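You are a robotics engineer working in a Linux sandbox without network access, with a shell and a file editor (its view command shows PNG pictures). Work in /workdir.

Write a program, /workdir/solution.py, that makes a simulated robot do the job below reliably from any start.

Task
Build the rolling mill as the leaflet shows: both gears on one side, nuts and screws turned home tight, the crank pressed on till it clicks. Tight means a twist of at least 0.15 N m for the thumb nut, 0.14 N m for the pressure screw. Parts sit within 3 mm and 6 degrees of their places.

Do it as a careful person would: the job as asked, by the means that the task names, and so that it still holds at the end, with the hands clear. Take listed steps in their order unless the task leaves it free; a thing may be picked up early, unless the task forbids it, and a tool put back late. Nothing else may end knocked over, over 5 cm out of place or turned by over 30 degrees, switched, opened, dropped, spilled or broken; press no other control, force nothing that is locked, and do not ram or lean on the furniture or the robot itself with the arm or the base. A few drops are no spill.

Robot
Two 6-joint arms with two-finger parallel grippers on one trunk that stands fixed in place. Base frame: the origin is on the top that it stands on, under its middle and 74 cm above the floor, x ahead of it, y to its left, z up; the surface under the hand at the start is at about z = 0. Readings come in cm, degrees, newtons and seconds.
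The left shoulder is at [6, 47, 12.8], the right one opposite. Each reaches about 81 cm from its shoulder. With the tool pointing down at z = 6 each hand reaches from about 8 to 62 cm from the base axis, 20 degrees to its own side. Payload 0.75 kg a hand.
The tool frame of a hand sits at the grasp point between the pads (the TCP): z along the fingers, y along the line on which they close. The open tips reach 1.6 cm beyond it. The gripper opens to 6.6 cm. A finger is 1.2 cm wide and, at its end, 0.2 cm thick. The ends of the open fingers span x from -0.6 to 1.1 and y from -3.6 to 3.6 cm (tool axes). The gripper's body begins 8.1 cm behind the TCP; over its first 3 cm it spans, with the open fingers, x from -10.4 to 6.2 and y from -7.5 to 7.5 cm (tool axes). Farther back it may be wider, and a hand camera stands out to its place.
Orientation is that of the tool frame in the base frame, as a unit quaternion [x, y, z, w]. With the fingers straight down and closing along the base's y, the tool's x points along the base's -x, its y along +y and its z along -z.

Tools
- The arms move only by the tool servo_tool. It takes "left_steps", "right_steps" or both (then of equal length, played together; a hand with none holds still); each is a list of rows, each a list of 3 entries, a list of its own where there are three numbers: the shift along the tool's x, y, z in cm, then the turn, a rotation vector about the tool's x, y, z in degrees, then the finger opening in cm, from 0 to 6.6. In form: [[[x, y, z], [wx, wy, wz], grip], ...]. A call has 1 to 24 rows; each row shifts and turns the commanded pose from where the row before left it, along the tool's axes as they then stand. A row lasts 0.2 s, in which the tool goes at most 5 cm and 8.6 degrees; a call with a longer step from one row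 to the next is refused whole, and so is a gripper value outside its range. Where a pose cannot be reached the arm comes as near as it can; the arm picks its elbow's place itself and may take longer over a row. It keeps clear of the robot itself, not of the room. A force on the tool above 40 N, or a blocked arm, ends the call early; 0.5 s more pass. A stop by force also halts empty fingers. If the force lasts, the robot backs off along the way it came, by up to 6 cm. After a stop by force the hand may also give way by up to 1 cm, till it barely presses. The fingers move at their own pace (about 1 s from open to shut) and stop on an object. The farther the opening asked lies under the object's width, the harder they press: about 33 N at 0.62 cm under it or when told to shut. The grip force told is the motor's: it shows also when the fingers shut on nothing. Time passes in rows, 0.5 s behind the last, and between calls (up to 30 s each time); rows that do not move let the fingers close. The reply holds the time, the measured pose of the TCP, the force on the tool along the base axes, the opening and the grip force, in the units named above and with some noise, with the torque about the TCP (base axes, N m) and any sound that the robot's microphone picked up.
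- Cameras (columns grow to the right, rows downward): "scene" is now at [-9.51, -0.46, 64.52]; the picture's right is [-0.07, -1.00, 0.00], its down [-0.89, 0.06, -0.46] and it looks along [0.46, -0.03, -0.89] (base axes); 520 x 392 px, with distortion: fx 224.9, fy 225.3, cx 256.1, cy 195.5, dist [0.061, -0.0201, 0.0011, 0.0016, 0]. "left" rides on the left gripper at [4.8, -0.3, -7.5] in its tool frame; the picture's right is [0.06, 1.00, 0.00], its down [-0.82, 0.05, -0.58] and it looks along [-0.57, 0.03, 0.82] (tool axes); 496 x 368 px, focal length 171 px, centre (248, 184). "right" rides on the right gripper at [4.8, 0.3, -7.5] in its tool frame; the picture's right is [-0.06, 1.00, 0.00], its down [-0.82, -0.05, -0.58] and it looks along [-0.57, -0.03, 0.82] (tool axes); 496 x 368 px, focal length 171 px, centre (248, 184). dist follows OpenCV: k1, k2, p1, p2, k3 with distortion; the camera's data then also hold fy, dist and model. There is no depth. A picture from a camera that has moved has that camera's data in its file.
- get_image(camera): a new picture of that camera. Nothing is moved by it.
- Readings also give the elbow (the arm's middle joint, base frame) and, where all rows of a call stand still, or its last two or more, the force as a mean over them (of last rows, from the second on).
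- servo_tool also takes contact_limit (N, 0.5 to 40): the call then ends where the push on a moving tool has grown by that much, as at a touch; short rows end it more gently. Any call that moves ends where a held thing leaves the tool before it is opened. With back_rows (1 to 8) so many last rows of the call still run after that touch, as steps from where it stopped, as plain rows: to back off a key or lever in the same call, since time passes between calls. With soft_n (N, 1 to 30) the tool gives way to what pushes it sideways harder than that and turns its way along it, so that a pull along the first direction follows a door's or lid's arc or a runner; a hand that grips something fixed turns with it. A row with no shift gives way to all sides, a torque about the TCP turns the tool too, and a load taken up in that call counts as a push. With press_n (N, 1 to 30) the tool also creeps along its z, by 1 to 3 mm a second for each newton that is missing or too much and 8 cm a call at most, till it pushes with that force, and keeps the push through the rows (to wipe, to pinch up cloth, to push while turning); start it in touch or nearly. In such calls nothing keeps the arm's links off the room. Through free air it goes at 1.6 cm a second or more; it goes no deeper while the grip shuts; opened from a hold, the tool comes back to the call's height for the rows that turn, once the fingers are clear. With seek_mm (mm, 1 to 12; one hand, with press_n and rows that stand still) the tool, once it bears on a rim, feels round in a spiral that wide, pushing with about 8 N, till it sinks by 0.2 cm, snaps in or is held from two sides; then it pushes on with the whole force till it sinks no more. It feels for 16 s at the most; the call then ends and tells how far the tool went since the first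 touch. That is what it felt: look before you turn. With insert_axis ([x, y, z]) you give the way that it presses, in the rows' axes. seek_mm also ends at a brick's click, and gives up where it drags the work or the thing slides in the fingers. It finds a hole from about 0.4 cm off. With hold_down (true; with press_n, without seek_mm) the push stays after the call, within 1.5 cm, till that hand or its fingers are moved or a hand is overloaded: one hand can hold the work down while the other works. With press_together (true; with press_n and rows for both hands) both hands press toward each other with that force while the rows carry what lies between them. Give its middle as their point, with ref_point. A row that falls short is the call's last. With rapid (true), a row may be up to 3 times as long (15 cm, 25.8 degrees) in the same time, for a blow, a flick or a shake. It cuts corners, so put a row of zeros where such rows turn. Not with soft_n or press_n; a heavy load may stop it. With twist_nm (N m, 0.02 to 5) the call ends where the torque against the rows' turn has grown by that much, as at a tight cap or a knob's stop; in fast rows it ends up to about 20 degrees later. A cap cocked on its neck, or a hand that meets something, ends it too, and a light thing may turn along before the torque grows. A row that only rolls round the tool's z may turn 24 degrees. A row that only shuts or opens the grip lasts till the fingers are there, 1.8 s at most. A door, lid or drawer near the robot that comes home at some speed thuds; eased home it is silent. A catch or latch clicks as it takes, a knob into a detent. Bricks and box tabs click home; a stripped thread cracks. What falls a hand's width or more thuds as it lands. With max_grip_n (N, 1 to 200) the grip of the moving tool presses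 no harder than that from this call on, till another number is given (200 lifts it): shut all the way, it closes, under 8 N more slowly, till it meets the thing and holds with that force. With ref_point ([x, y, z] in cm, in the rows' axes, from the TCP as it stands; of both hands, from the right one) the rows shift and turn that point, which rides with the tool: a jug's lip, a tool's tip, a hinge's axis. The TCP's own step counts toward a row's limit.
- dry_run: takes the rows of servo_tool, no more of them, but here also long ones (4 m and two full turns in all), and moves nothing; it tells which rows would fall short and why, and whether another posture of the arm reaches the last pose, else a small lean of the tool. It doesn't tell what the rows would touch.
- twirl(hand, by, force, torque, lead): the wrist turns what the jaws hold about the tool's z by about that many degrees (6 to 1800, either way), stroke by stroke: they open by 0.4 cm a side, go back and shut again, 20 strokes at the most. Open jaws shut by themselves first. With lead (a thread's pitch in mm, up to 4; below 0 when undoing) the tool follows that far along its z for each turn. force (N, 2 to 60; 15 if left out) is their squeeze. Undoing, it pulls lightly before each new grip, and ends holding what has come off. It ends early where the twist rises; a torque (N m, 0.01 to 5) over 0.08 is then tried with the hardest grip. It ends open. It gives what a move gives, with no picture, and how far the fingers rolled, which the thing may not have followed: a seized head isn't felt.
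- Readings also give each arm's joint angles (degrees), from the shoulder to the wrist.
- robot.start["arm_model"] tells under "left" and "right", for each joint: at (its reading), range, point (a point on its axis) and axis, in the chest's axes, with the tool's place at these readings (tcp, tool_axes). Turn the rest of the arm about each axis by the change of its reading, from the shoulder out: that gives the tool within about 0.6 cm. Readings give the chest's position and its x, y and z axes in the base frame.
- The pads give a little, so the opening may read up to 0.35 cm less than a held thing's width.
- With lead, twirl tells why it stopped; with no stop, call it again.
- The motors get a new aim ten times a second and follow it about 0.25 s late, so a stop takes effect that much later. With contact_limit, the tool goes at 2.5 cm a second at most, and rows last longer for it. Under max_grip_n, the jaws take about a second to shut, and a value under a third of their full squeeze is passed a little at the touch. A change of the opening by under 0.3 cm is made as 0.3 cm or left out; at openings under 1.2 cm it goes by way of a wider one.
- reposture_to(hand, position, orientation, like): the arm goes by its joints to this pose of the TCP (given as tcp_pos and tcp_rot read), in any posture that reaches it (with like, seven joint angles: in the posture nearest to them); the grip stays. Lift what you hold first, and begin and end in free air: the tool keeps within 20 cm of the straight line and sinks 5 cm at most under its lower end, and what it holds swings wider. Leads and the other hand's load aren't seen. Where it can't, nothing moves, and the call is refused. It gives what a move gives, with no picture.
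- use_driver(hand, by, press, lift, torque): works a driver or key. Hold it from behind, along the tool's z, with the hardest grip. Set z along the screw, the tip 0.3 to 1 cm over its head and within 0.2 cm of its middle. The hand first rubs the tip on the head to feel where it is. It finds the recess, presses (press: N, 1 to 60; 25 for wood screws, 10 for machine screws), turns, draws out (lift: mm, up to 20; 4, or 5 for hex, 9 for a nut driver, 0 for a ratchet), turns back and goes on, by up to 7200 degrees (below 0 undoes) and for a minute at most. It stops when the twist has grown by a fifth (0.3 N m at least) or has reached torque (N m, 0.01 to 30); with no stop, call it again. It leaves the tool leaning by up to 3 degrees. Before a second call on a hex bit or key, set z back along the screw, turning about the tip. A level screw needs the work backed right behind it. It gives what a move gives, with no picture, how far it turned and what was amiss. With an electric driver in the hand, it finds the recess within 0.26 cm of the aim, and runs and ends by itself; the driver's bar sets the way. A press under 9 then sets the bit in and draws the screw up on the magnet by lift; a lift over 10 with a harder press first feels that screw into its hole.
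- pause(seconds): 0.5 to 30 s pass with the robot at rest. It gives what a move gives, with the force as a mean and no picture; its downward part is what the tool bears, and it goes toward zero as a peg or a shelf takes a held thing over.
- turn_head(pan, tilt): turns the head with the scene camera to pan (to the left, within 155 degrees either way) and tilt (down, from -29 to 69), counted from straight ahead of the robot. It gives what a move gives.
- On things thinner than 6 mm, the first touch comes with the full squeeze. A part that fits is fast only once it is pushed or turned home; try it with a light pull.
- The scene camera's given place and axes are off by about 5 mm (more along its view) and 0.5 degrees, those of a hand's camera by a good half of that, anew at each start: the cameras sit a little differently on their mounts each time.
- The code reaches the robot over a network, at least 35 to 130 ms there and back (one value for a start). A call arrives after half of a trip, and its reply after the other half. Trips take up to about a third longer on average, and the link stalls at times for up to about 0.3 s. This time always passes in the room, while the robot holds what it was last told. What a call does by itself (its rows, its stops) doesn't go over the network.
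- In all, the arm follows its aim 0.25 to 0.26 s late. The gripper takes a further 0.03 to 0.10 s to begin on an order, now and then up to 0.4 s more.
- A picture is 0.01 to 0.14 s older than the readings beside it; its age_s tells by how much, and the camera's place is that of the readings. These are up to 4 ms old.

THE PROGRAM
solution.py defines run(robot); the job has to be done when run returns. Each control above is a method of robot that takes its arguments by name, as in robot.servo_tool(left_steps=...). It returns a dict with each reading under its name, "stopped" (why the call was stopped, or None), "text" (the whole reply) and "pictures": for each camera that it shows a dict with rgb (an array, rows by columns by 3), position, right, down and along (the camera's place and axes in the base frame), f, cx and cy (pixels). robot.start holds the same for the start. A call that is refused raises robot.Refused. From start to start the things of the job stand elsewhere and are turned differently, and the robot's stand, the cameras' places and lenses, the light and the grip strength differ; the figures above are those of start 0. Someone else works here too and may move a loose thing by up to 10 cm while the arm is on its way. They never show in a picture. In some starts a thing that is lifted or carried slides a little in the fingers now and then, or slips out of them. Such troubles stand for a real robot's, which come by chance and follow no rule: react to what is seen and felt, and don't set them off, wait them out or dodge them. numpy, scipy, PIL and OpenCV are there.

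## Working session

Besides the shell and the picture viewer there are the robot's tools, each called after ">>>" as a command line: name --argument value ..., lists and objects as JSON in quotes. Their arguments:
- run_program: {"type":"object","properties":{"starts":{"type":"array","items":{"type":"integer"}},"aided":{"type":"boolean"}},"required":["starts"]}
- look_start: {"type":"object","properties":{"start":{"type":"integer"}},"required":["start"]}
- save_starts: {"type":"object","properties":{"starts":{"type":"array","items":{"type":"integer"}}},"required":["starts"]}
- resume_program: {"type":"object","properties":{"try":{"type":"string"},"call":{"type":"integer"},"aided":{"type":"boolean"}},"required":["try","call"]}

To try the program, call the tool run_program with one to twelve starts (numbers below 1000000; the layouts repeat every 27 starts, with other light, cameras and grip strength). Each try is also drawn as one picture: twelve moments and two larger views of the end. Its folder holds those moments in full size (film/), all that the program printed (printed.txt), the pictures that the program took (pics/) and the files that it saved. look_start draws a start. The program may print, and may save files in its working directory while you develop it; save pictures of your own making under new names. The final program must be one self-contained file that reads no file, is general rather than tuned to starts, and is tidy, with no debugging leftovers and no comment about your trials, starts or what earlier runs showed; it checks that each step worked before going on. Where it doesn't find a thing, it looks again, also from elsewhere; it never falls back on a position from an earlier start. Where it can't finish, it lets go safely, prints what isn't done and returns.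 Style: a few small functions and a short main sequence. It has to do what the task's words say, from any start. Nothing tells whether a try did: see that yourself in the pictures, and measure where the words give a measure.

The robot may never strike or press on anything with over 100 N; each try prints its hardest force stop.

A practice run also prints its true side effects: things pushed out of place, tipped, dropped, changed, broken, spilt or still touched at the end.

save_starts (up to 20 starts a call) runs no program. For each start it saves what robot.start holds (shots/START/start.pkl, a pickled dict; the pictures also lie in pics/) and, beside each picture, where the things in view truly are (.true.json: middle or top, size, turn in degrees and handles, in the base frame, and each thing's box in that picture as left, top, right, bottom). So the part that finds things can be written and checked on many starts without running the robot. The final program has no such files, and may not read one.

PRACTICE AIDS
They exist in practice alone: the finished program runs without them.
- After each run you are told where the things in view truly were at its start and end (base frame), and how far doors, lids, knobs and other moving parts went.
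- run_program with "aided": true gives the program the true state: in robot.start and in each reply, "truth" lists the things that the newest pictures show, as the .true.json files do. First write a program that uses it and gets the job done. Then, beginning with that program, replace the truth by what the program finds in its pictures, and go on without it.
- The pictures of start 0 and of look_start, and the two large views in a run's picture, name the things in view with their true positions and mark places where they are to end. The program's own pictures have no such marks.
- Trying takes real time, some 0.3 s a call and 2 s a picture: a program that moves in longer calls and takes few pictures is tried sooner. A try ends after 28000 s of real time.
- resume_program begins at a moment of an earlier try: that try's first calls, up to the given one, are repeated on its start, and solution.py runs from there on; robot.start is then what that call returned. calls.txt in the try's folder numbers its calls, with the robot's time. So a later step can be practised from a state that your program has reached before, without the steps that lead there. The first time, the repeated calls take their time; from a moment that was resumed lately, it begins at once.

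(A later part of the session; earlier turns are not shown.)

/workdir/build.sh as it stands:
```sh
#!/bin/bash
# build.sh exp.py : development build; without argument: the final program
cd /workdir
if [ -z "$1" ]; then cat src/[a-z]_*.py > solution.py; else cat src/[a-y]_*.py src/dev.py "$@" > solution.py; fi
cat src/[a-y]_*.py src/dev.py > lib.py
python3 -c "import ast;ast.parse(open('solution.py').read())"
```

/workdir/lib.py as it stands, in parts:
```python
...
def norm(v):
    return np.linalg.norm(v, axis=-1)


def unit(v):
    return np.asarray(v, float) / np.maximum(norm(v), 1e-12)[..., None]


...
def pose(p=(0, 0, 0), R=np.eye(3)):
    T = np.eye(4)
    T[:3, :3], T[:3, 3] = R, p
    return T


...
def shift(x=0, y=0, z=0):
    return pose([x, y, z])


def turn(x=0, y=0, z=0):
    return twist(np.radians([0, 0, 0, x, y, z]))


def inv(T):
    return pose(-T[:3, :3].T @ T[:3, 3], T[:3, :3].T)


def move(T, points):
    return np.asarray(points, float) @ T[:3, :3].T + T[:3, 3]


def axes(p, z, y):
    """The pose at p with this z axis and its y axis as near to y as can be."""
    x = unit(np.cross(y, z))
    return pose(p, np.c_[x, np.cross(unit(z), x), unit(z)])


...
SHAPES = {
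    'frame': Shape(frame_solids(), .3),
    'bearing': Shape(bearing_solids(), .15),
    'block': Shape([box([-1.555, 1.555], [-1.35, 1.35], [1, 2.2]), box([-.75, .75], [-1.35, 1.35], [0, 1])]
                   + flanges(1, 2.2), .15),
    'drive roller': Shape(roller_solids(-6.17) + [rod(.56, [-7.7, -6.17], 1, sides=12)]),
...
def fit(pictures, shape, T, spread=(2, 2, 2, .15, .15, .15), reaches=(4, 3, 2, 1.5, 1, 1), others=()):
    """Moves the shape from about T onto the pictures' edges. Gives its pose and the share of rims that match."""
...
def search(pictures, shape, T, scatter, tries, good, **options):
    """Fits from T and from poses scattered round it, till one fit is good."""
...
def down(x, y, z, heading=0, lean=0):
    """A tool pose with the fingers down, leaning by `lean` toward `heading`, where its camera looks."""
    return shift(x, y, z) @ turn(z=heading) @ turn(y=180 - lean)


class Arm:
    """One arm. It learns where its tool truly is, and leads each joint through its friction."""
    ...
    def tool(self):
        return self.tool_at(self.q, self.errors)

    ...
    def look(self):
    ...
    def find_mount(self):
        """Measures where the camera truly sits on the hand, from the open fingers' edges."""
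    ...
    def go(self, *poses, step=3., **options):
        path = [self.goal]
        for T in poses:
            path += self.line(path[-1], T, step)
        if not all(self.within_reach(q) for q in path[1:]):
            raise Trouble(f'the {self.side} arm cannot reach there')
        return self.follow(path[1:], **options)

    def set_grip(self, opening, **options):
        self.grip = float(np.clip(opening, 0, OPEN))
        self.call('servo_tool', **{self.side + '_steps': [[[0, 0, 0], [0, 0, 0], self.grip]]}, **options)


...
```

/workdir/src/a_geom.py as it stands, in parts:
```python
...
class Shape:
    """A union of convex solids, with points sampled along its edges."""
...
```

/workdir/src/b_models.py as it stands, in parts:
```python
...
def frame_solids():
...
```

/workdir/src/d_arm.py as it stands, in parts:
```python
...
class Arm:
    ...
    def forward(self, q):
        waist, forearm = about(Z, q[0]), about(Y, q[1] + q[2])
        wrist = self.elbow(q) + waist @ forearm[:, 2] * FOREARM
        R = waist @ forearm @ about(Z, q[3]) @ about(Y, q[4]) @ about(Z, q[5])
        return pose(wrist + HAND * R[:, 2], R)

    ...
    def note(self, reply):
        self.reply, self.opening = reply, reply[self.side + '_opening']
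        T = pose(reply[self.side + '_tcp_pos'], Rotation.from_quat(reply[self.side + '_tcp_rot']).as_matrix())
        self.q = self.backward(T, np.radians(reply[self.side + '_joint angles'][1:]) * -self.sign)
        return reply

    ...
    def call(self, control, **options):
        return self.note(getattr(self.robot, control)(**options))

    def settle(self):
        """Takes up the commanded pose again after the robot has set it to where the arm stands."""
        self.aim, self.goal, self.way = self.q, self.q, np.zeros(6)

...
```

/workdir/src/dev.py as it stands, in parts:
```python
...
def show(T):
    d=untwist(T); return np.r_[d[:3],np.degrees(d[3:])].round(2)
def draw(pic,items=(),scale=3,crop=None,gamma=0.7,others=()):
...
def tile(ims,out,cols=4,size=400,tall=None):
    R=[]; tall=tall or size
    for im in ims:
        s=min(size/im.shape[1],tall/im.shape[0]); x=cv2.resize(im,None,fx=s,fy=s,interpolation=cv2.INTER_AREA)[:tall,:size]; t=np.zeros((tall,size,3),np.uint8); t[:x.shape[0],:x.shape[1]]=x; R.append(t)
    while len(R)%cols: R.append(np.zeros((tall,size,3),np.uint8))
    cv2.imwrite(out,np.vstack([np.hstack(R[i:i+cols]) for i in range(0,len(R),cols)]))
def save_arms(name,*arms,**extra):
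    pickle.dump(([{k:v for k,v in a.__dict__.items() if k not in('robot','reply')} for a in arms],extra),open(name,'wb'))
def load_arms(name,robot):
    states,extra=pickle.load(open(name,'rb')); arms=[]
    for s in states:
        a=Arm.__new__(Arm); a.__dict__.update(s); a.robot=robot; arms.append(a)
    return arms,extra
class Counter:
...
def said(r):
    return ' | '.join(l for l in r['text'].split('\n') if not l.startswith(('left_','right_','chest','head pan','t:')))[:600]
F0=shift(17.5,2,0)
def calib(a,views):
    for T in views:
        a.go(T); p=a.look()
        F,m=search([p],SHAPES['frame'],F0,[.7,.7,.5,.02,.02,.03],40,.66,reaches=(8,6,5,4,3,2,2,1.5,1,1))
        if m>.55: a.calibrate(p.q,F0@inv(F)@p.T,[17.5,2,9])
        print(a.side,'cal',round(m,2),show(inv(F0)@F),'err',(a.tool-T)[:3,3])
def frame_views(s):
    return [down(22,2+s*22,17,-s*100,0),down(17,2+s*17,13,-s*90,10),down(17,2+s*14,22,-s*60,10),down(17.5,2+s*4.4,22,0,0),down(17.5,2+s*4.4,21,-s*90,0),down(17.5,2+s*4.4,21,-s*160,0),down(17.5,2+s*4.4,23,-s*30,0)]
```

View /workdir/v/a.png

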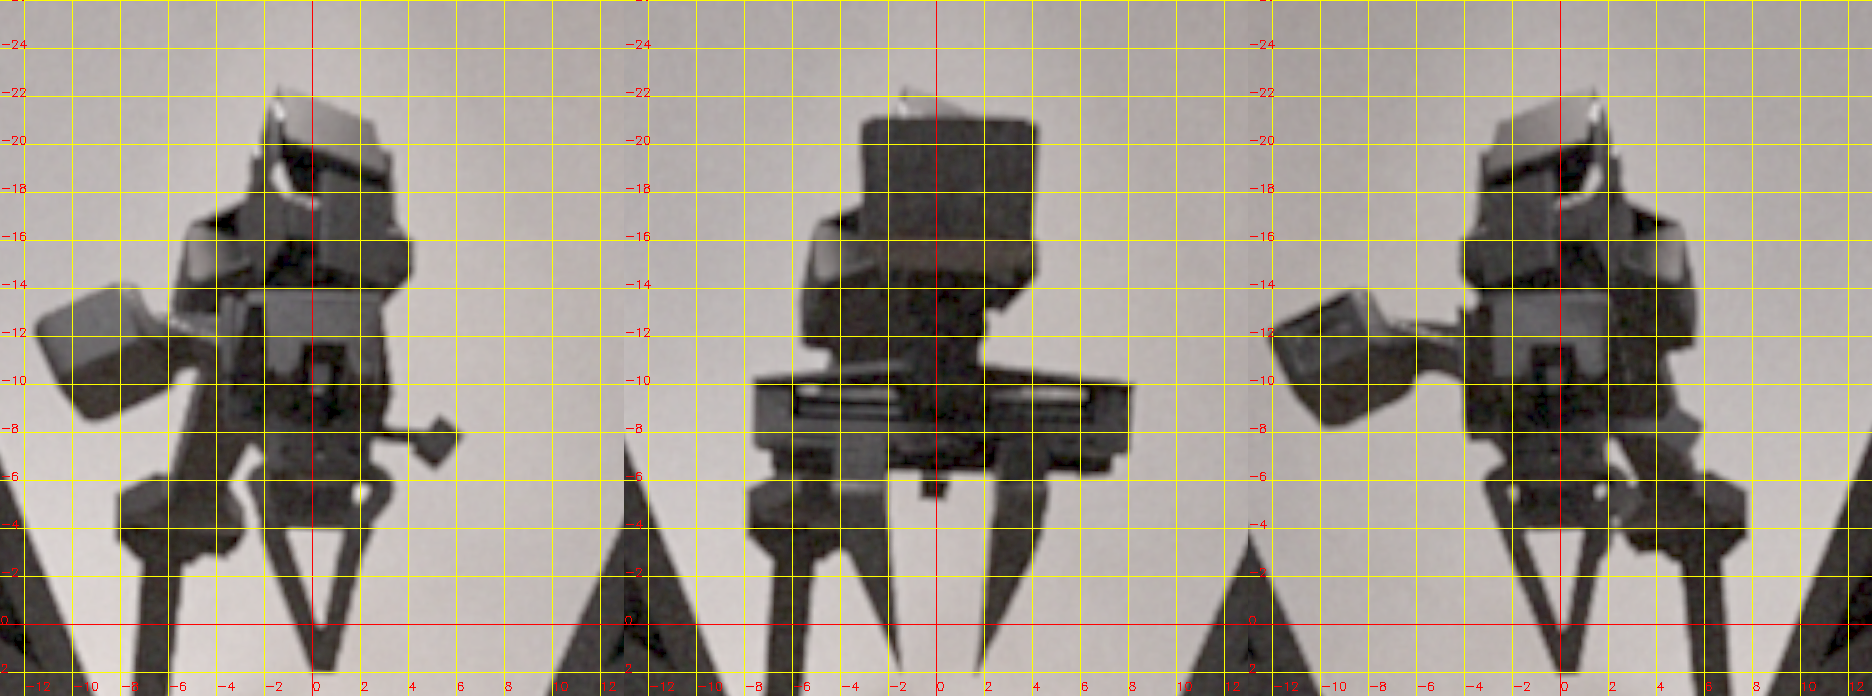

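```bash
cd /workdir
cat > exp/common.py <<'E'
def truth(robot,name,near=None):
    c=[t for t in robot.truth if name in t['name']]
    return min(c,key=lambda t:norm(np.array(t['centre'][:2])-near)) if near is not None else c[0]
IMS=[]
def snap(p,items,g=.7,crop=True,others=()): IMS.append(draw(p,items,4,crop,g,others))
def flush(n='dbg.png',cols=4):
    if IMS: tile(IMS[-12:],n,cols,450)
def err_at(a,T,pt):
    A=pose(move(T,pt)); return show(inv(A)@a.tool@inv(T)@A)
def approach(a,T,pt,way=-Z,tol=.04,tries=14):
    side=unit(np.cross(Z,T[:3,3]-a.shoulder))
    for k in range(tries):
        d0=a.droop
        a.go(pose(-1.6*way+.5*side)@T,pose(-.6*way)@T,T,step=.7)
        e=err_at(a,T,pt)
        if k: a.droop=d0+(a.droop-d0)*max(.35,1/(k+1))
        if norm(e[:3]-way*(e[:3]@way))<tol and abs(e[:3]@way)<.15: break
    print('  approach',k+1,e); return e
def pick(a,kind,T,G,width,wide=1.6,sd=(.5,.5,.3,.03,.03,.15),reaches=(8,6,4,3,2,1.5,1,1)):
    sh=SHAPES[kind]; P=T@G; hi=lambda T:shift(z=max(0,a.tool[2,3]-T[2,3]))@T
    a.set_grip(6.6); H=P@shift(z=-6); a.go(hi(H),H); p=a.look(); T,m=search([p],sh,T,np.array(sd)/3,20,.75,spread=sd,reaches=reaches); snap(p,[(kind,T)]); print('seen',kind,round(m,2),show(T))
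    P=T@G; a.grip=min(6.6,width+wide); a.go(P@shift(z=-3),step=1.5); a.go(P@shift(z=-1),step=1); a.go(P,step=.7); print('  at grasp',err_at(a,P,[0,0,0]))
    G=inv(a.tool)@T; a.set_grip(0); print('  opening',a.opening,a.reply[a.side+'_grip_force'],err_at(a,P,[0,0,0]))
    a.go(shift(z=1.5)@P,step=.7,free=False); a.go(shift(z=6)@P,step=1.5); return inhand(a,kind,G)
def inhand(a,kind,G,p=None,others=()):
    p=p or a.look(); T,m=search([p],SHAPES[kind],p.tool@G,[.1,.1,.1,.02,.02,.02],8,.75,spread=(.3,.3,.3,.06,.06,.06),others=others); G2=inv(p.tool)@T
    print('  inhand',round(m,2),'change',show(inv(G)@G2),'y',round(G2[1,3],2),a.opening); snap(p,[(kind,T)],others=others); return G2
def sight(a,kind,G,base,F=F0):
    p=a.look(); oth=[(SHAPES[kind],p.tool@G)]
    F,m=fit([p],base,F,reaches=(5,4,3,2,1.5,1,1),others=oth); G=inhand(a,kind,G,p); print('  frame',round(m,2),show(inv(F0)@F))
    IMS[-1]=draw(p,[(kind,p.tool@G),(base,F)],4,True); return F,G
def insert(a,kind,G,entry,depth,base,way=-Z,tries=4,gap=.25,push=.8,tol=.04):
    F=F0
    a.go(pose(-way*1.)@F@entry@inv(G),step=1.5)
    for k in range(tries):
        F,G=sight(a,kind,G,base,F); T=F@entry@inv(G); approach(a,pose(-gap*way)@T,G[:3,3],way,tol)
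        for d in (.15,push):
            a.go(pose(d*way)@T,step=.4,free=False); e=err_at(a,T,G[:3,3]); print('  push',d,e,a.reply[a.side+'_force'],said(a.reply))
        if e[:3]@way>min(.35,depth*.6): break
        a.go(pose(-way*.8)@T,step=1,free=False)
    else: return False,F,G
    for d in np.arange(depth,push,-2)[::-1]:
        a.go(pose(d*way)@T,step=.7,free=False); e=err_at(a,T,G[:3,3]); print('  deep',round(d,2),e,a.reply[a.side+'_force'],said(a.reply))
    return True,F,G
def release(a,width,up=10):
    T=a.tool; a.set_grip(width+1.); print('  released',said(a.reply)); a.go(T@shift(z=-2),step=.7,free=False); a.go(shift(z=up)@T@shift(z=-2),step=1.5)
def grip(p,z,y,back=1.0,x=.37):
    "tool pose whose pad point (back cm behind the tip) lies at p"
    return axes(p,z,y)@shift(-x,0,back-1.63)
def setup(robot):
    L,R=Arm(robot,'left'),Arm(robot,'right')
    for a in (L,R):
        a.go(down(30,a.sign*32,26,-a.sign*50)); a.find_mount()
    for a in (R,L):
        calib(a,frame_views(a.sign)[:5]); a.go(down(24,a.sign*22,26,-a.sign*30))
    return L,R
E
cat > exp/e5.py <<'E'
def run(robot):
    robot=Counter(robot); L,R=setup(robot); FR=SHAPES['frame']
    try:
        G=pick(R,'bearing',shift(11.8,-16.2,.8),grip([1.25,0,3.4],-Z,Y,1.25),2.7)
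        E=shift(0,-4.4,15.6); R.go(shift(z=15)@R.tool,shift(z=3)@F0@E@inv(G),step=2.5)
        ok,F,G=insert(R,'bearing',G,E,8.6,FR)
        if ok: release(R,2.7)
        R.go(down(26,-20,26,0)); print('calls',robot.n); save_arms('s1.pkl',L,R)
        G=pick(R,'bearing',shift(5,-23,.8),grip([1.25,0,3.4],-Z,Y,1.25),2.7)
        S=shift(28.5,0,0)@turn(z=0); R.go(shift(z=4)@R.tool,shift(28.5,-18,8)@inv(G),shift(z=4)@S@inv(G),step=2.5)
    finally: flush()
E
sed -i 's/        S=shift(28.5,0,0).*/        S=shift(14,-16,.8); R.go(shift(z=4)@S@inv(G),step=2.5); R.go(shift(z=1)@S@inv(G),step=1); R.go(shift(z=-.2)@S@inv(G),step=.4,free=False); print(err_at(R,S@inv(G),G[:3,3])); release(R,2.7)/' exp/e5.py; ./build.sh exp/common.py exp/e5.py
```

```text
(no output)
```

>>> run_program --starts '[0]' --aided true

```text
start 0: the program ran to its end; ended at 118 s after 79 calls; force stops 0; side effects: none; picture: runs/009_start0/film.png
truly, at the start (base frame, cm): bronze bearing middle [3.0, -18.0, 2.5], turned 123.0 degrees; bronze bearing middle [5.0, -23.0, 2.5], turned -90.0 degrees; bronze bearing middle [3.8, -28.0, 2.5], turned 127.0 degrees; bronze bearing middle [11.8, -16.2, 2.5], turned -90.0 degrees; pressure block middle [11.8, -23.0, 1.9], turned -90.0 degrees; pressure block middle [11.8, -29.8, 1.9], turned -90.0 degrees; drive roller middle [6.4, 23.2, 2.9], turned -76.0 degrees; top roller middle [12.9, 24.2, 2.9], turned -77.0 degrees; mill bridge middle [23.6, 32.9, 1.7], turned -148.0 degrees; thumb nut middle [19.2, -11.2, 0.7], turned 139.0 degrees; pressure screw middle [24.2, -12.4, 2.3], turned 168.0 degrees; thumb nut middle [17.9, -21.0, 1.5], turned 90.0 degrees; pressure screw middle [23.9, -17.8, 2.3], turned 145.0 degrees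; mill crank middle [21.5, -29.2, 2.0], turned 0.0 degrees; rolling mill leaflet middle [46.7, 14.4, 13.3], turned -76.0 degrees; fittings board middle [14.5, -23.0, 1.5], turned -90.0 degrees
truly, at the end (base frame, cm): bronze bearing middle [3.0, -18.0, 2.5], turned 123.0 degrees; bronze bearing middle [14.3, -15.9, 2.5], turned -90.0 degrees; bronze bearing middle [3.8, -28.0, 2.5], turned 127.0 degrees; bronze bearing middle [17.5, -2.4, 8.7], turned -90.0 degrees; pressure block middle [11.8, -23.0, 1.9], turned -90.0 degrees; pressure block middle [11.8, -29.8, 1.9], turned -90.0 degrees; drive roller middle [6.4, 23.2, 2.9], turned -76.0 degrees; top roller middle [12.9, 24.2, 2.9], turned -77.0 degrees; mill bridge middle [23.6, 32.9, 1.7], turned -148.0 degrees; thumb nut middle [19.2, -11.2, 0.7], turned 139.0 degrees; pressure screw middle [24.1, -12.6, 2.3], turned -111.0 degrees; thumb nut middle [17.9, -21.0, 1.5], turned 90.0 degrees; pressure screw middle [23.8, -18.0, 2.3], turned -130.0 degrees; mill crank middle [21.5, -29.3, 2.0], turned 0.0 degrees; fittings board middle [14.5, -23.0, 1.5], turned -90.0 degrees; mill frame middle [17.5, 2.0, 8.9], turned -90.0 degrees
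right cal 0.68 [-0.25 -1.22 -0.41 -1.13  1.85  0.08] err [-0.15  0.78  0.32]
right cal 0.75 [-0.15  0.19  0.11 -0.02 -0.26  0.4 ] err [ 0.06 -0.07 -0.22]
right cal 0.75 [0.13 0.05 0.02 0.46 0.06 0.02] err [-0.36 -0.06 -0.2 ]
right cal 0.71 [-0.16 -0.11  0.24 -0.31  0.13 -0.23] err [ 0.1   0.06 -0.38]
right cal 0.7 [-0.11 -0.13 -0.07 -0.3   0.18 -0.12] err [ 0.04  0.23 -0.07]
left cal 0.67 [ 0.05  1.15 -1.28  3.29 -1.13 -1.82] err [ 0.18 -0.2   0.13]
left cal 0.66 [ 0.14 -0.22 -0.14  0.42  0.04 -0.38] err [-0.25  0.28 -0.19]
left cal 0.67 [-0.15 -0.03 -0.1  -0.79  0.   -0.32] err [-0.18 -0.2  -0.13]
left cal 0.66 [ 0.16  0.13  0.   -0.07 -0.26  0.11] err [ 0.16 -0.11  0.07]
left cal 0.66 [-0.01  0.19 -0.08  0.17  0.13 -0.02] err [-0.06  0.03  0.04]
seen bearing 0.43 [ 11.78 -16.31   0.73  -0.26  -3.29   0.67]
  at grasp [ 0.03  0.06  0.09  0.08 -0.13  0.31]
  opening 2.64 33.1 [ 0.03  0.03 -0.06  0.19 -0.12  0.43]
  inhand 0.43 change [ 0.01  0.01  0.35  0.16  3.38 -1.05] y -0.05 2.64
  inhand 0.56 change [-0.01 -0.01 -0.01 -0.43  0.27  0.14] y -0.05 2.64
  frame 0.71 [ 0.04  0.03 -0.01 -0.05 -0.05 -0.02]
  approach 14 [-0.07 -0.05 -0.14 -0.31  0.07  0.26]
  push 0.15 [-0.01 -0.03 -0.39 -0.18  0.08 -0.06] [2.9, 9.4, 0.3] right joints allow a turn about the tool's z of: [100.0, -240.0]
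  push 0.8 [ 0.01 -0.02 -1.08  0.05 -0.02 -0.03] [2.6, 8.9, 0.9] right joints allow a turn about the tool's z of: [100.0, -240.0]
  deep 2.6 [-0.05 -0.02 -2.49  0.17  0.1  -0.11] [-0.9, 3.5, 1.1] right joints allow a turn about the tool's z of: [100.0, -240.0]
  deep 4.6 [-0.01  0.   -4.59  0.29  0.01 -0.17] [0.0, 1.1, 0.7] right joints allow a turn about the tool's z of: [100.0, -240.0]
  deep 6.6 [-0.03 -0.   -6.63  0.18  0.02 -0.02] [-0.9, 0.3, 1.1] right joints allow a turn about the tool's z of: [100.0, -240.0]
  deep 8.6 [-0.05 -0.01 -8.44  0.3  -0.07  0.03] [-1.2, 1.2, 1.4] right joints allow a turn about the tool's z of: [100.0, -250.0]
  released right joints allow a turn about the tool's z of: [100.0, -250.0]
calls 63
seen bearing 0.4 [  4.8  -23.13   0.79  -0.15   1.18   0.18]
  at grasp [-0.15 -0.07 -0.07 -0.31  0.33  0.22]
  opening 2.64 33.1 [-0.16 -0.07 -0.15 -0.31  0.33  0.22]
  inhand 0.36 change [-0.02 -0.09 -0.52  0.54  3.61 -1.21] y 0.01 2.64
[ 0.13  0.05 -0.27  0.28 -0.25 -0.08]
  released right joints allow a turn about the tool's z of: [100.0, -250.0]
```

View /workdir/runs/009_start0/dbg.png

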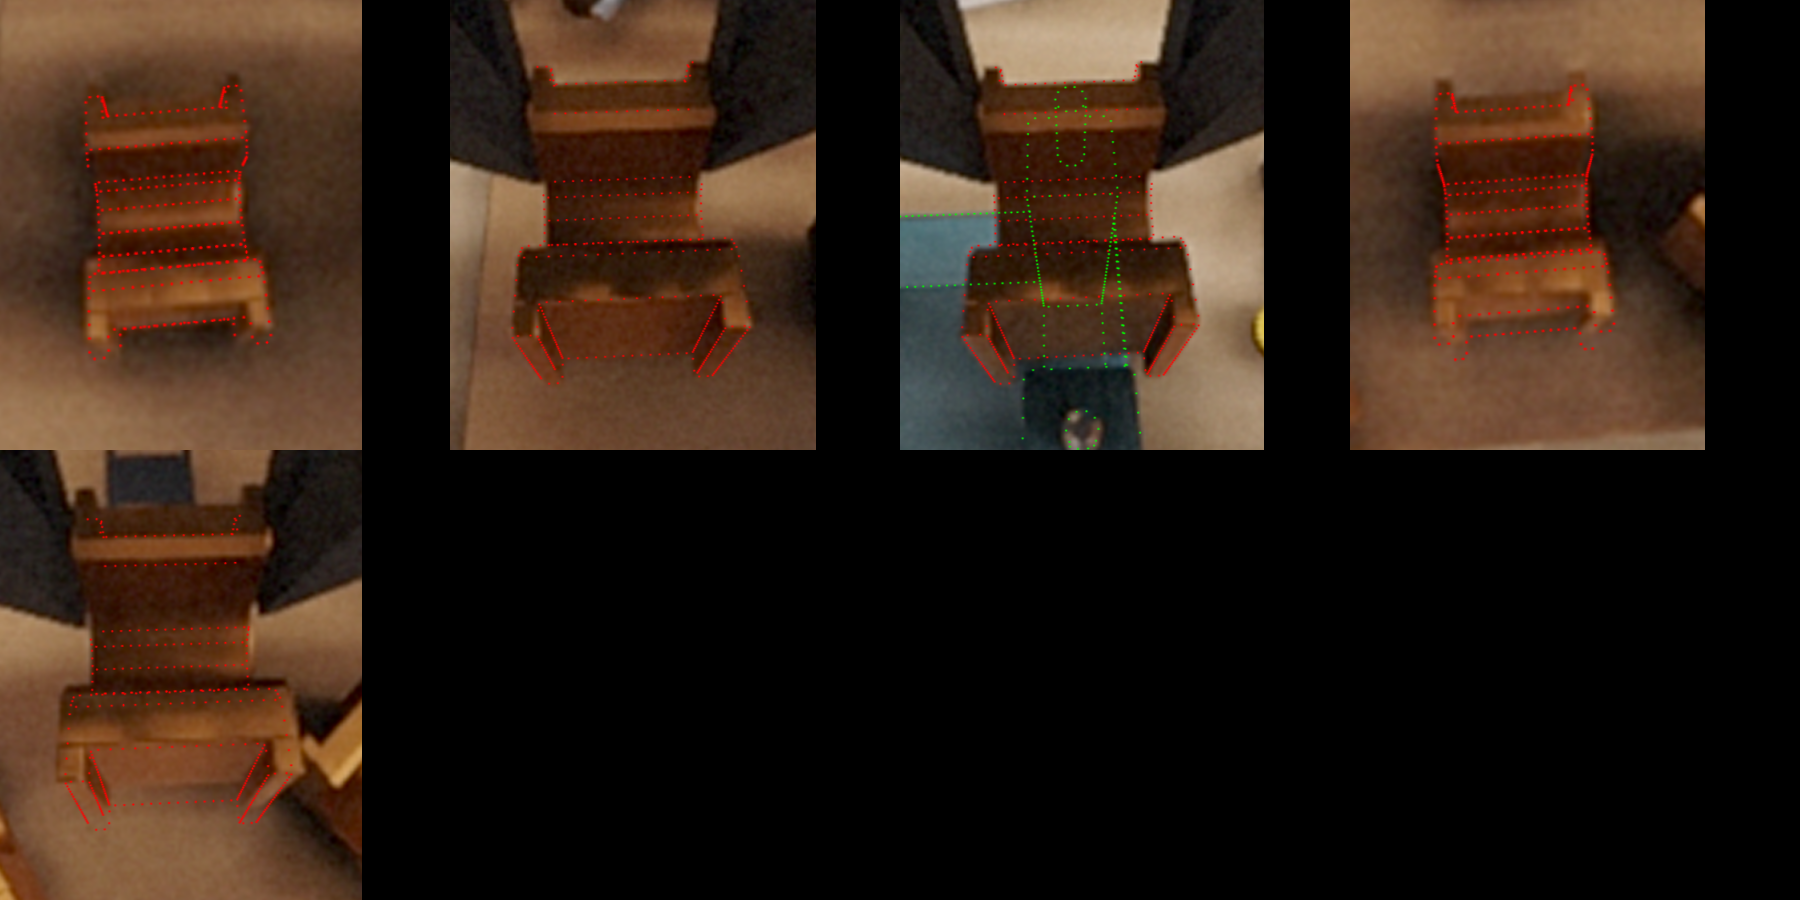

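```bash
cd /workdir && sed -n '1,3p;60,66p' runs/009_start0/calls.txt | cut -c1-150; tail -2 runs/009_start0/calls.txt | cut -c1-150
cat > t18.py <<'E'
from lib import *; import glob
fs=sorted(glob.glob('runs/009_start0/pics/*right.png'))[-5:-1]+['runs/005_start27/pics/%s_right.png'%k for k in ('010','015')]
ims=[]
for f in fs:
    im=cv2.imread(f)[::-1,::-1][120:]; x=cv2.GaussianBlur(im.astype(np.float32),(0,0),.7)+4; l=np.log(x)
    a=np.clip((l[...,2]-l[...,0])/2*255,0,255).astype(np.uint8); b=np.clip((l[...,2]-l[...,1]+.2)/1.3*255,0,255).astype(np.uint8)
    ims.append(np.hstack([im,cv2.applyColorMap(a,cv2.COLORMAP_TURBO),cv2.applyColorMap(b,cv2.COLORMAP_TURBO)]))
cv2.imwrite('v/a.png',np.vstack(ims))
E
python3 t18.py
```

```text
1 2.0 s servo_tool
2 2.1 s get_image
3 4.5 s servo_tool
60 91.1 s servo_tool
61 92.5 s servo_tool
62 94.5 s servo_tool
63 96.5 s servo_tool
64 98.5 s servo_tool
65 101.7 s servo_tool
66 101.8 s get_image
78 116.2 s servo_tool
79 118.1 s servo_tool
```

View /workdir/v/a.png

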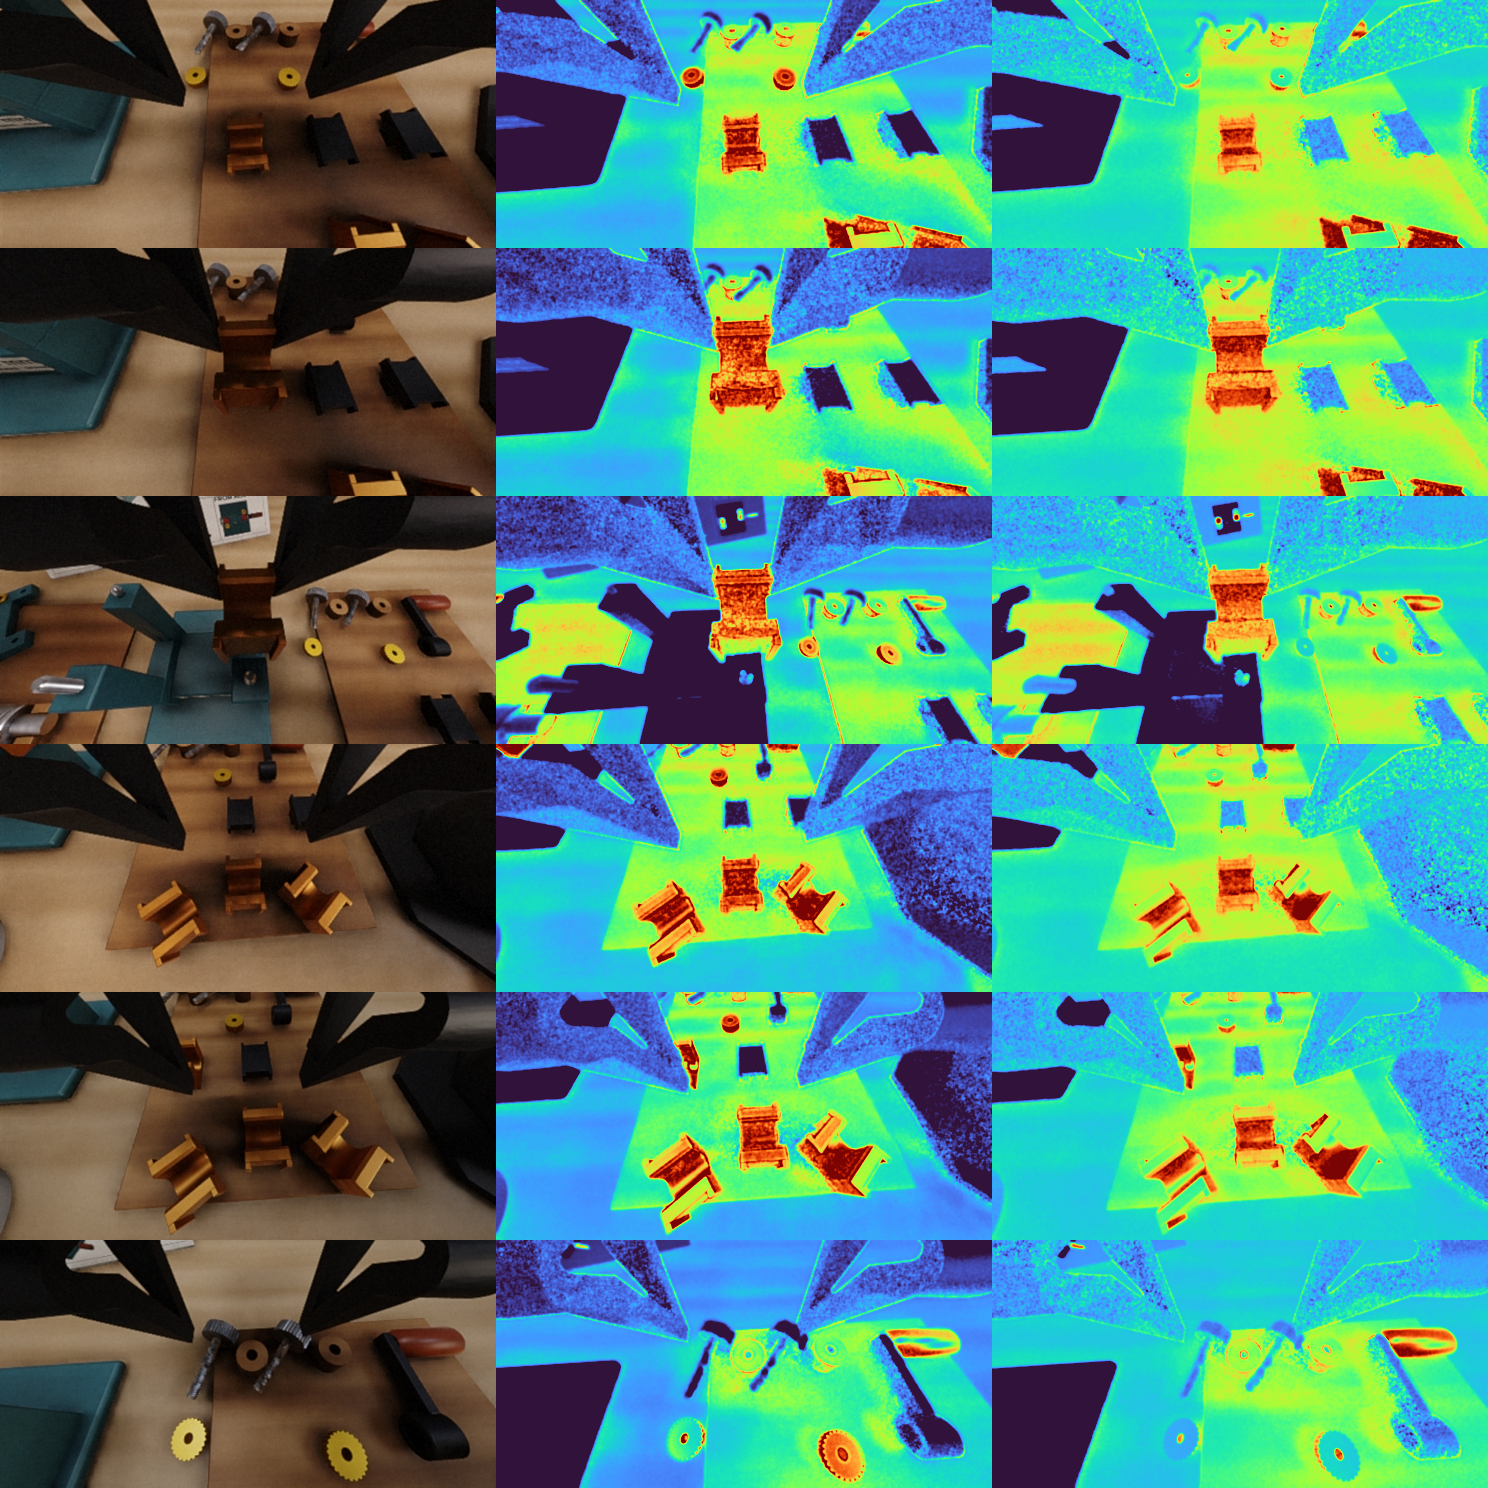

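```bash
cd /workdir && sed -i "s/if not l.startswith(('left_','right_','chest','head pan','t:')))/if not l.startswith(('left_','right_','chest','head pan','t:')) and 'joints allow' not in l)/" src/dev.py && cat >> exp/common.py <<'E'
def stack(*items): return Shape(frame_solids()+[move(T,s) for k,T in items for s in SHAPES[k].solids],.3)
def resume(robot,f):
    (L,R),x=load_arms('/workdir/runs/'+f,robot); L.note(robot.start); R.note(robot.start); return L,R,x
def facing(T,G,heading):
    "of the two half-turns of a grip, the one whose camera looks nearest to heading"
    return max((G,turn(z=180)@G),key=lambda g:-(T@g)[:3,0]@turn(z=heading)[:3,0])
E
cat > exp/e6.py <<'E'
def run(robot):
    robot=Counter(robot); L,R,_=resume(robot,'009_start0/s1.pkl'); FR=SHAPES['frame']
    try:
        T=shift(23.6,32.9,.8)@turn(z=-58); G=grip([0,0,1.4],-Z,X,1.0)
        if (T@G)[0,0]>0: T=T@turn(z=180)
        G=pick(L,'bridge',T,G,2.72); print(show(G))
        E=shift(0,0,17.8); E=max((E,E@turn(z=180)),key=lambda E:(E@inv(G))[1,0])
        H=shift(z=3)@F0@E@inv(G); L.go(shift(3,-5,8)@L.tool,shift(3,14,0)@H,H,step=2.5)
        ok,F,G=insert(L,'bridge',G,E,2.3,FR)
        if ok: release(L,2.72,3)
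        L.go(down(24,22,26,-30)); print('calls',robot.n); save_arms('s2.pkl',L,R)
        B=stack(('bridge',shift(z=15.6)))
        G=pick(R,'nut',shift(17.9,-21,.8),grip([0,0,1.4],-Z,Y,1.1,0),2.2,sd=(.5,.5,.2,.02,.02,.001)); print(show(G))
        E=shift(2.6,-4.4,17.8); R.go(shift(z=15)@R.tool,shift(z=3)@F0@E@inv(G),step=2.5)
        ok,F,G=insert(R,'nut',G,E,.5,B,tries=1,push=.6); print('calls',robot.n); save_arms('s3.pkl',L,R,F=F,G=G)
        p=R.look(); snap(p,[('nut',p.tool@G),(B,F)])
        for k in range(2):
            r=R.call('twirl',hand='right',by=720,lead=1.0,torque=.2); print(said(r),R.tool[:3,3],R.opening); p=R.look(); snap(p,[('nut',F@E),(B,F)])
    finally: flush()
E
./build.sh exp/common.py exp/e6.py
```

```text
(no output)
```

>>> resume_program --try "009_start0" --call 63 --aided true

```text
start 0: the program ran to its end; ended at 335 s after 80 calls; force stops 0; side effects: none; picture: runs/010_start0/film.png
truly, at the start (base frame, cm): bronze bearing middle [3.0, -18.0, 2.5], turned 123.0 degrees; bronze bearing middle [5.0, -23.0, 2.5], turned -90.0 degrees; bronze bearing middle [3.8, -28.0, 2.5], turned 127.0 degrees; bronze bearing middle [11.8, -16.2, 2.5], turned -90.0 degrees; pressure block middle [11.8, -23.0, 1.9], turned -90.0 degrees; pressure block middle [11.8, -29.8, 1.9], turned -90.0 degrees; drive roller middle [6.4, 23.2, 2.9], turned -76.0 degrees; top roller middle [12.9, 24.2, 2.9], turned -77.0 degrees; mill bridge middle [23.6, 32.9, 1.7], turned -148.0 degrees; thumb nut middle [19.2, -11.2, 0.7], turned 139.0 degrees; pressure screw middle [24.2, -12.4, 2.3], turned 168.0 degrees; thumb nut middle [17.9, -21.0, 1.5], turned 90.0 degrees; pressure screw middle [23.9, -17.8, 2.3], turned 145.0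 degrees; mill crank middle [21.5, -29.2, 2.0], turned 0.0 degrees; rolling mill leaflet middle [46.7, 14.4, 13.3], turned -76.0 degrees; fittings board middle [14.5, -23.0, 1.5], turned -90.0 degrees
truly, at the end (base frame, cm): bronze bearing middle [3.0, -18.0, 2.5], turned 123.0 degrees; bronze bearing middle [5.0, -23.0, 2.5], turned -90.0 degrees; bronze bearing middle [3.8, -28.0, 2.5], turned 127.0 degrees; bronze bearing middle [17.5, -2.4, 8.7], turned -90.0 degrees; pressure block middle [11.8, -23.0, 1.9], turned -90.0 degrees; pressure block middle [11.8, -29.8, 1.9], turned -90.0 degrees; drive roller middle [6.4, 23.2, 2.9], turned -30.0 degrees; top roller middle [12.9, 24.2, 2.9], turned -35.0 degrees; mill bridge middle [17.5, 2.0, 16.5], turned 89.0 degrees; thumb nut middle [19.2, -11.2, 0.7], turned 139.0 degrees; pressure screw middle [24.1, -12.6, 2.3], turned -112.0 degrees; thumb nut middle [20.1, -2.4, 18.1], turned -95.0 degrees; pressure screw middle [23.8, -18.0, 2.3], turned -130.0 degrees; mill crank middle [21.5, -29.2, 2.0], turned 0.0 degrees; mill frame middle [17.5, 2.0, 8.9], turned -90.0 degrees; fittings board middle [14.5, -23.0, 1.5], turned -90.0 degrees
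seen bridge 0.77 [ 23.56  33.11   0.89   0.06   0.26 122.07]
  at grasp [ 0.01 -0.13 -0.08 -0.03  0.04 -0.07]
  opening 2.76 32.9 [-0.03 -0.15 -0.14 -0.05 -0.31 -0.06]
  inhand 0.81 change [-0.14 -0.03  0.12 -0.01  0.22 -0.02] y -0.03 2.76
[   0.28   -0.03    1.82 -127.26 -127.14   -0.3 ]
  inhand 0.79 change [ 0.01 -0.    0.02 -0.52 -0.45 -0.02] y -0.02 2.76
  frame 0.8 [ 0.08  0.22  0.23  1.14  0.5  -0.37]
  approach 14 [ 0.14 -0.03  0.25 -0.29  0.04  0.11]
  push 0.15 [ 0.13 -0.   -0.05 -0.29 -0.12  0.31] [3.0, -11.4, 1.8] 
  push 0.8 [ 0.13  0.01 -0.19 -0.7  -0.52  0.25] [2.1, -9.3, 6.0] 
  inhand 0.83 change [ 0.   -0.01 -0.   -1.1  -0.35  0.06] y -0.01 2.76
  frame 0.91 [ 0.04  0.16  0.14  0.3   0.39 -0.15]
  approach 7 [ 0.02 -0.03  0.12 -0.05 -0.19  0.12]
  push 0.15 [-0.09 -0.06 -0.28  0.03 -0.1   0.17] [1.4, -6.2, -1.4] 
  push 0.8 [-0.1  -0.05 -1.15  0.11  0.14  0.07] [2.6, -9.8, -1.5] 
  deep 2.3 [-0.1  -0.04 -2.24 -0.37 -0.02  0.17] [1.0, -6.6, 2.0] 
  released 
calls 46
seen nut 0.48 [ 17.9  -21.06   0.8    0.01  -0.42   0.01]
  at grasp [ 0.03  0.01 -0.03  0.07  0.34  0.01]
  opening 2.09 32.7 [ 0.03 -0.09 -0.1  -0.16  0.35  0.01]
  inhand 0.77 change [ 0.1  -0.08  0.04 -0.61 -3.52 -1.63] y -0.09 2.09
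[ -0.07  -0.09   1.86  -2.51 176.12   1.03]
  inhand 0.83 change [ 0.01 -0.   -0.13 -0.69  1.46  0.65] y -0.09 2.09
  frame 0.68 [-0.05  0.01  0.03  0.1   0.34 -0.2 ]
  approach 14 [ 0.14 -0.02 -0.02 -0.02  0.19 -0.16]
  push 0.15 [ 0.07  0.04 -0.32  0.1   0.2  -0.15] [4.3, 11.2, 3.2] 
  push 0.6 [ 0.09  0.08 -0.41  0.56 -0.03 -0.16] [3.7, 12.1, 6.7] 
calls 75
fingers rolled: 562.0 | strokes: 4 [20.08 -2.38 19.2 ] 6.6
fingers rolled: 0.0 | strokes: 2 | stopped: the twist at the wrist rose to the torque asked for [19.93 -2.39 17.71] 6.58
```

```bash
cd /workdir && tail -8 runs/010_start0/calls.txt; ls runs/010_start0 runs/010_start0/film
```

```text
136 205.0 s servo_tool
137 206.1 s servo_tool
138 207.1 s servo_tool
139 207.2 s get_image
140 276.7 s twirl
141 276.8 s get_image
142 334.9 s twirl
143 335.0 s get_image
runs/010_start0:
calls.txt
dbg.png
film
film.png
pics
printed.txt
s2.pkl
s3.pkl
solution.py

runs/010_start0/film:
00_0s.png
01_20s.png
02_42s.png
03_54s.png
04_71s.png
05_88s.png
06_107s.png
07_128s.png
08_150s.png
09_168s.png
10_200s.png
11_335s.png
```

View /workdir/runs/010_start0/dbg.png

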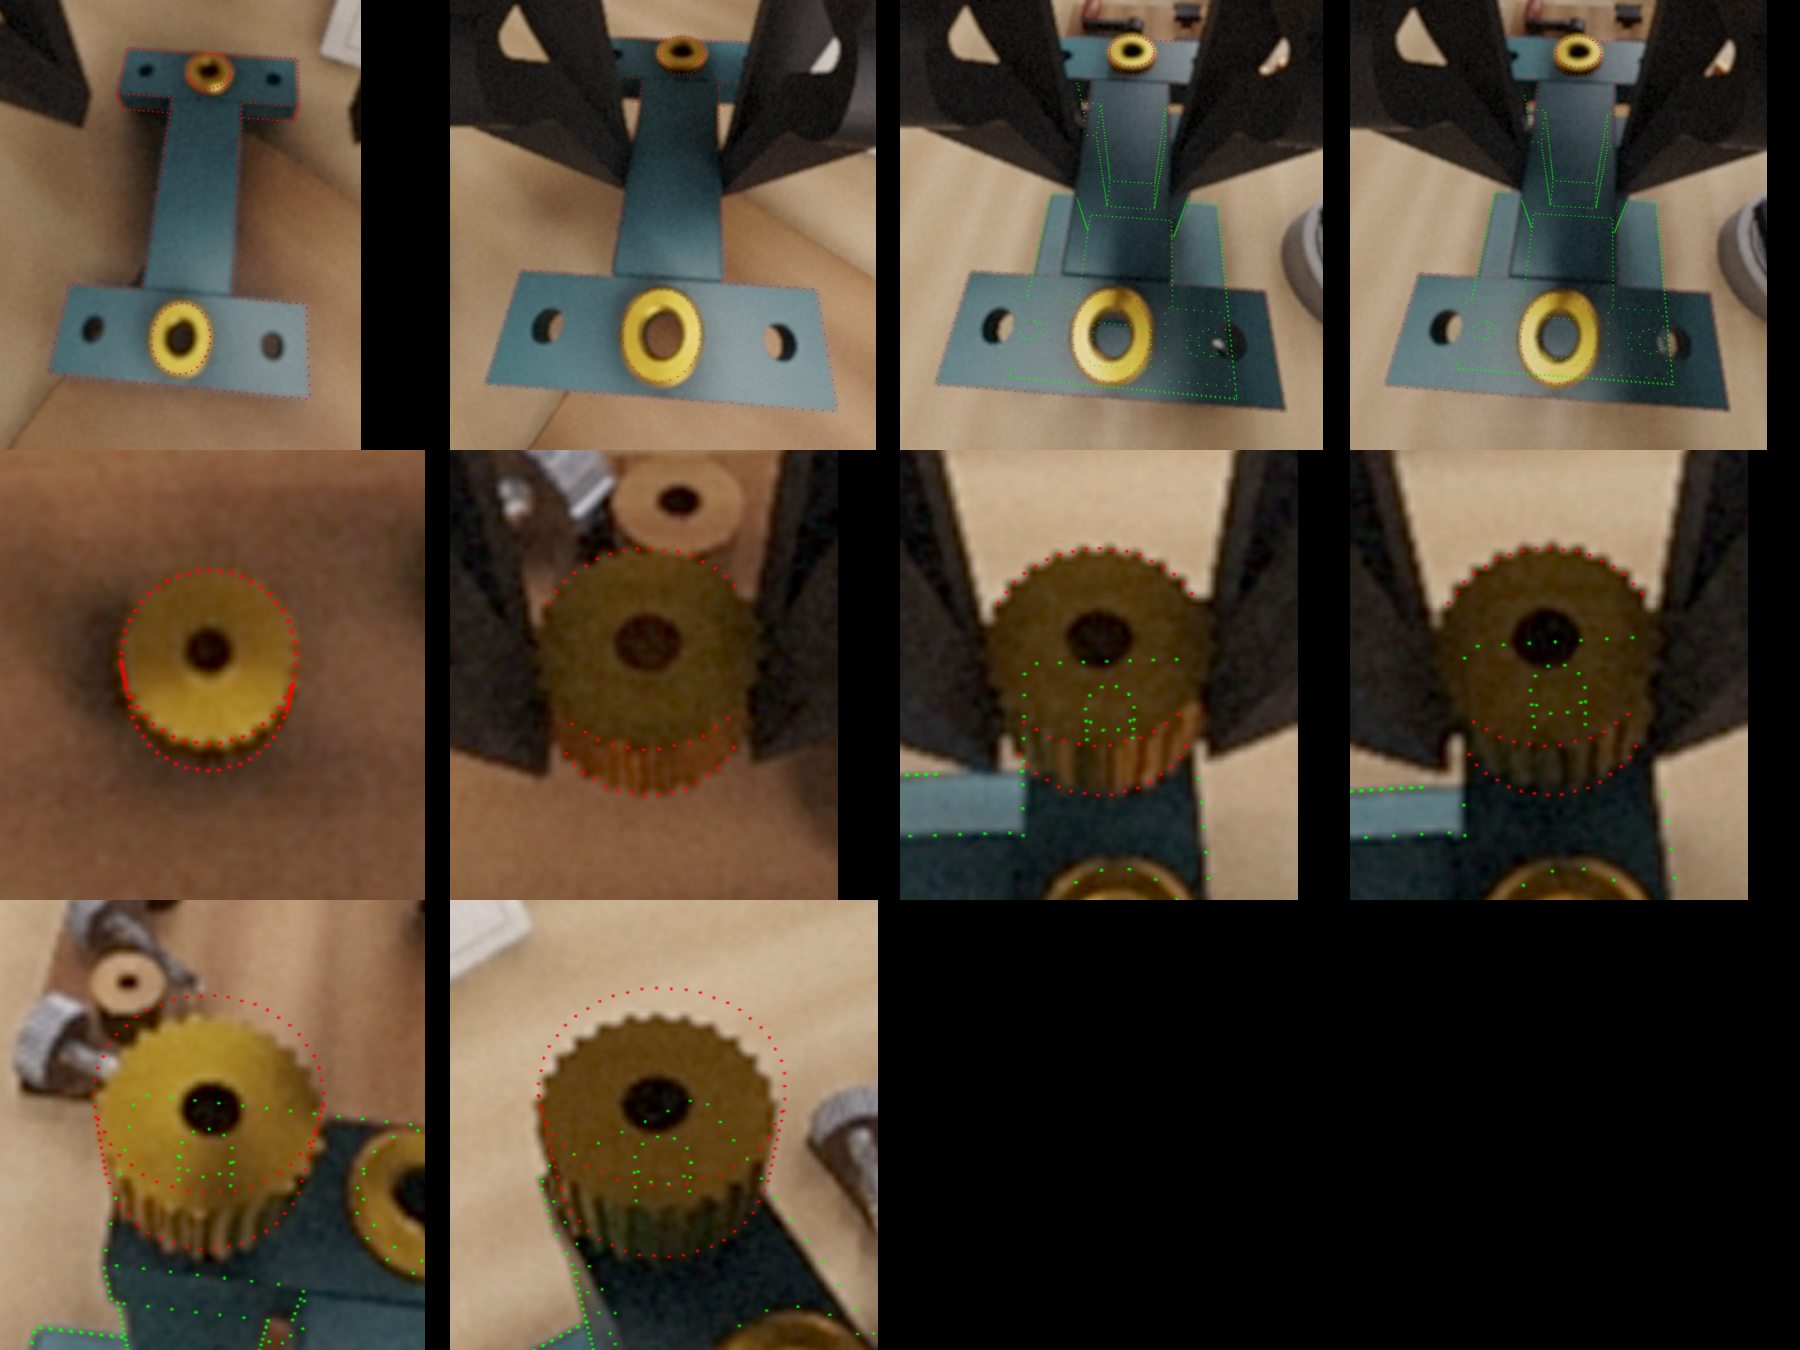

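```bash
cd /workdir && cat >> exp/common.py <<'E'
def roll(a,deg,rate=24,tail=(),head=(),**o):
    n=int(np.ceil(abs(deg)/rate)); rows=[[[0,0,0],[0,0,0],g] for g in head]+[[[0,0,0],[0,0,deg/n],a.grip]]*n+[[[0,0,0],[0,0,0],g] for g in tail]
    if tail: a.grip=tail[-1]
    r=a.call('servo_tool',**{a.side+'_steps':rows},**o); d=np.r_[0,0,0,0,0,np.radians(deg)]
    if r['stopped']: a.settle()
    else: a.aim=a.aim+d; a.goal=a.goal+d
    return r
def tq(a): return round(float(np.array(a.reply[a.side+'_moment'])@a.forward(a.q)[:3,2]),3)
def zfit(a,kind,T,base,F):
    p=a.look(); F,m0=fit([p],base,F,others=[(SHAPES[kind],T)]); T2,m=fit([p],SHAPES[kind],T,(.3,.3,.5,.05,.05,.001),(6,4,3,2,1.5,1,1)); snap(p,[(kind,T2)]); print('   sees',kind,round(m,2),show(inv(F)@T2)[:5]); return T2
E
cat > exp/e7.py <<'E'
def run(robot):
    robot=Counter(robot); L,R,x=resume(robot,'010_start0/s3.pkl'); F,G=x['F'],x['G']; B=stack(('bridge',shift(z=15.6))); a=R
    try:
        N=F@shift(2.6,-4.4,17.5); print(said(a.reply)); a.set_grip(4); robot.pause(seconds=2); N=zfit(a,'nut',N,B,F); t=time.time()
        for k in range(9):
            roll(a,-165-np.degrees(a.goal[5]))
            P=axes(np.r_[move(F,[2.6,-4.4,0])[:2],N[2,3]+1.9],-Z,a.tool[:3,1]); a.go(P,step=.3)
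            a.set_grip(0,max_grip_n=10); q0=a.q[5]; t0=tq(a); r=roll(a,330,twist_nm=.15)
            print(k,'t',r['t'],'turned',np.degrees(a.q[5]-q0).round(1),'tq',t0,tq(a),'pos',(a.tool-P)[:3,3],a.opening,r['right_grip_force'],r['stopped'],said(r))
            a.set_grip(4); N=zfit(a,'nut',N,B,F)
            if r['stopped']: break
        print('calls',robot.n+138,time.time()-t); save_arms('s4.pkl',L,R,F=F)
        roll(a,-100-np.degrees(a.goal[5])); a.set_grip(0,max_grip_n=200)
        for k in range(24):
            q0=a.q[5]; r=roll(a,1.5 if k<14 else 5); print('  ',np.degrees(a.q[5]-q0).round(1),'lag',np.degrees(a.aim-a.q)[5].round(2),tq(a),said(r))
    finally: flush()
E
./build.sh exp/common.py exp/e7.py
```

```text
(no output)
```

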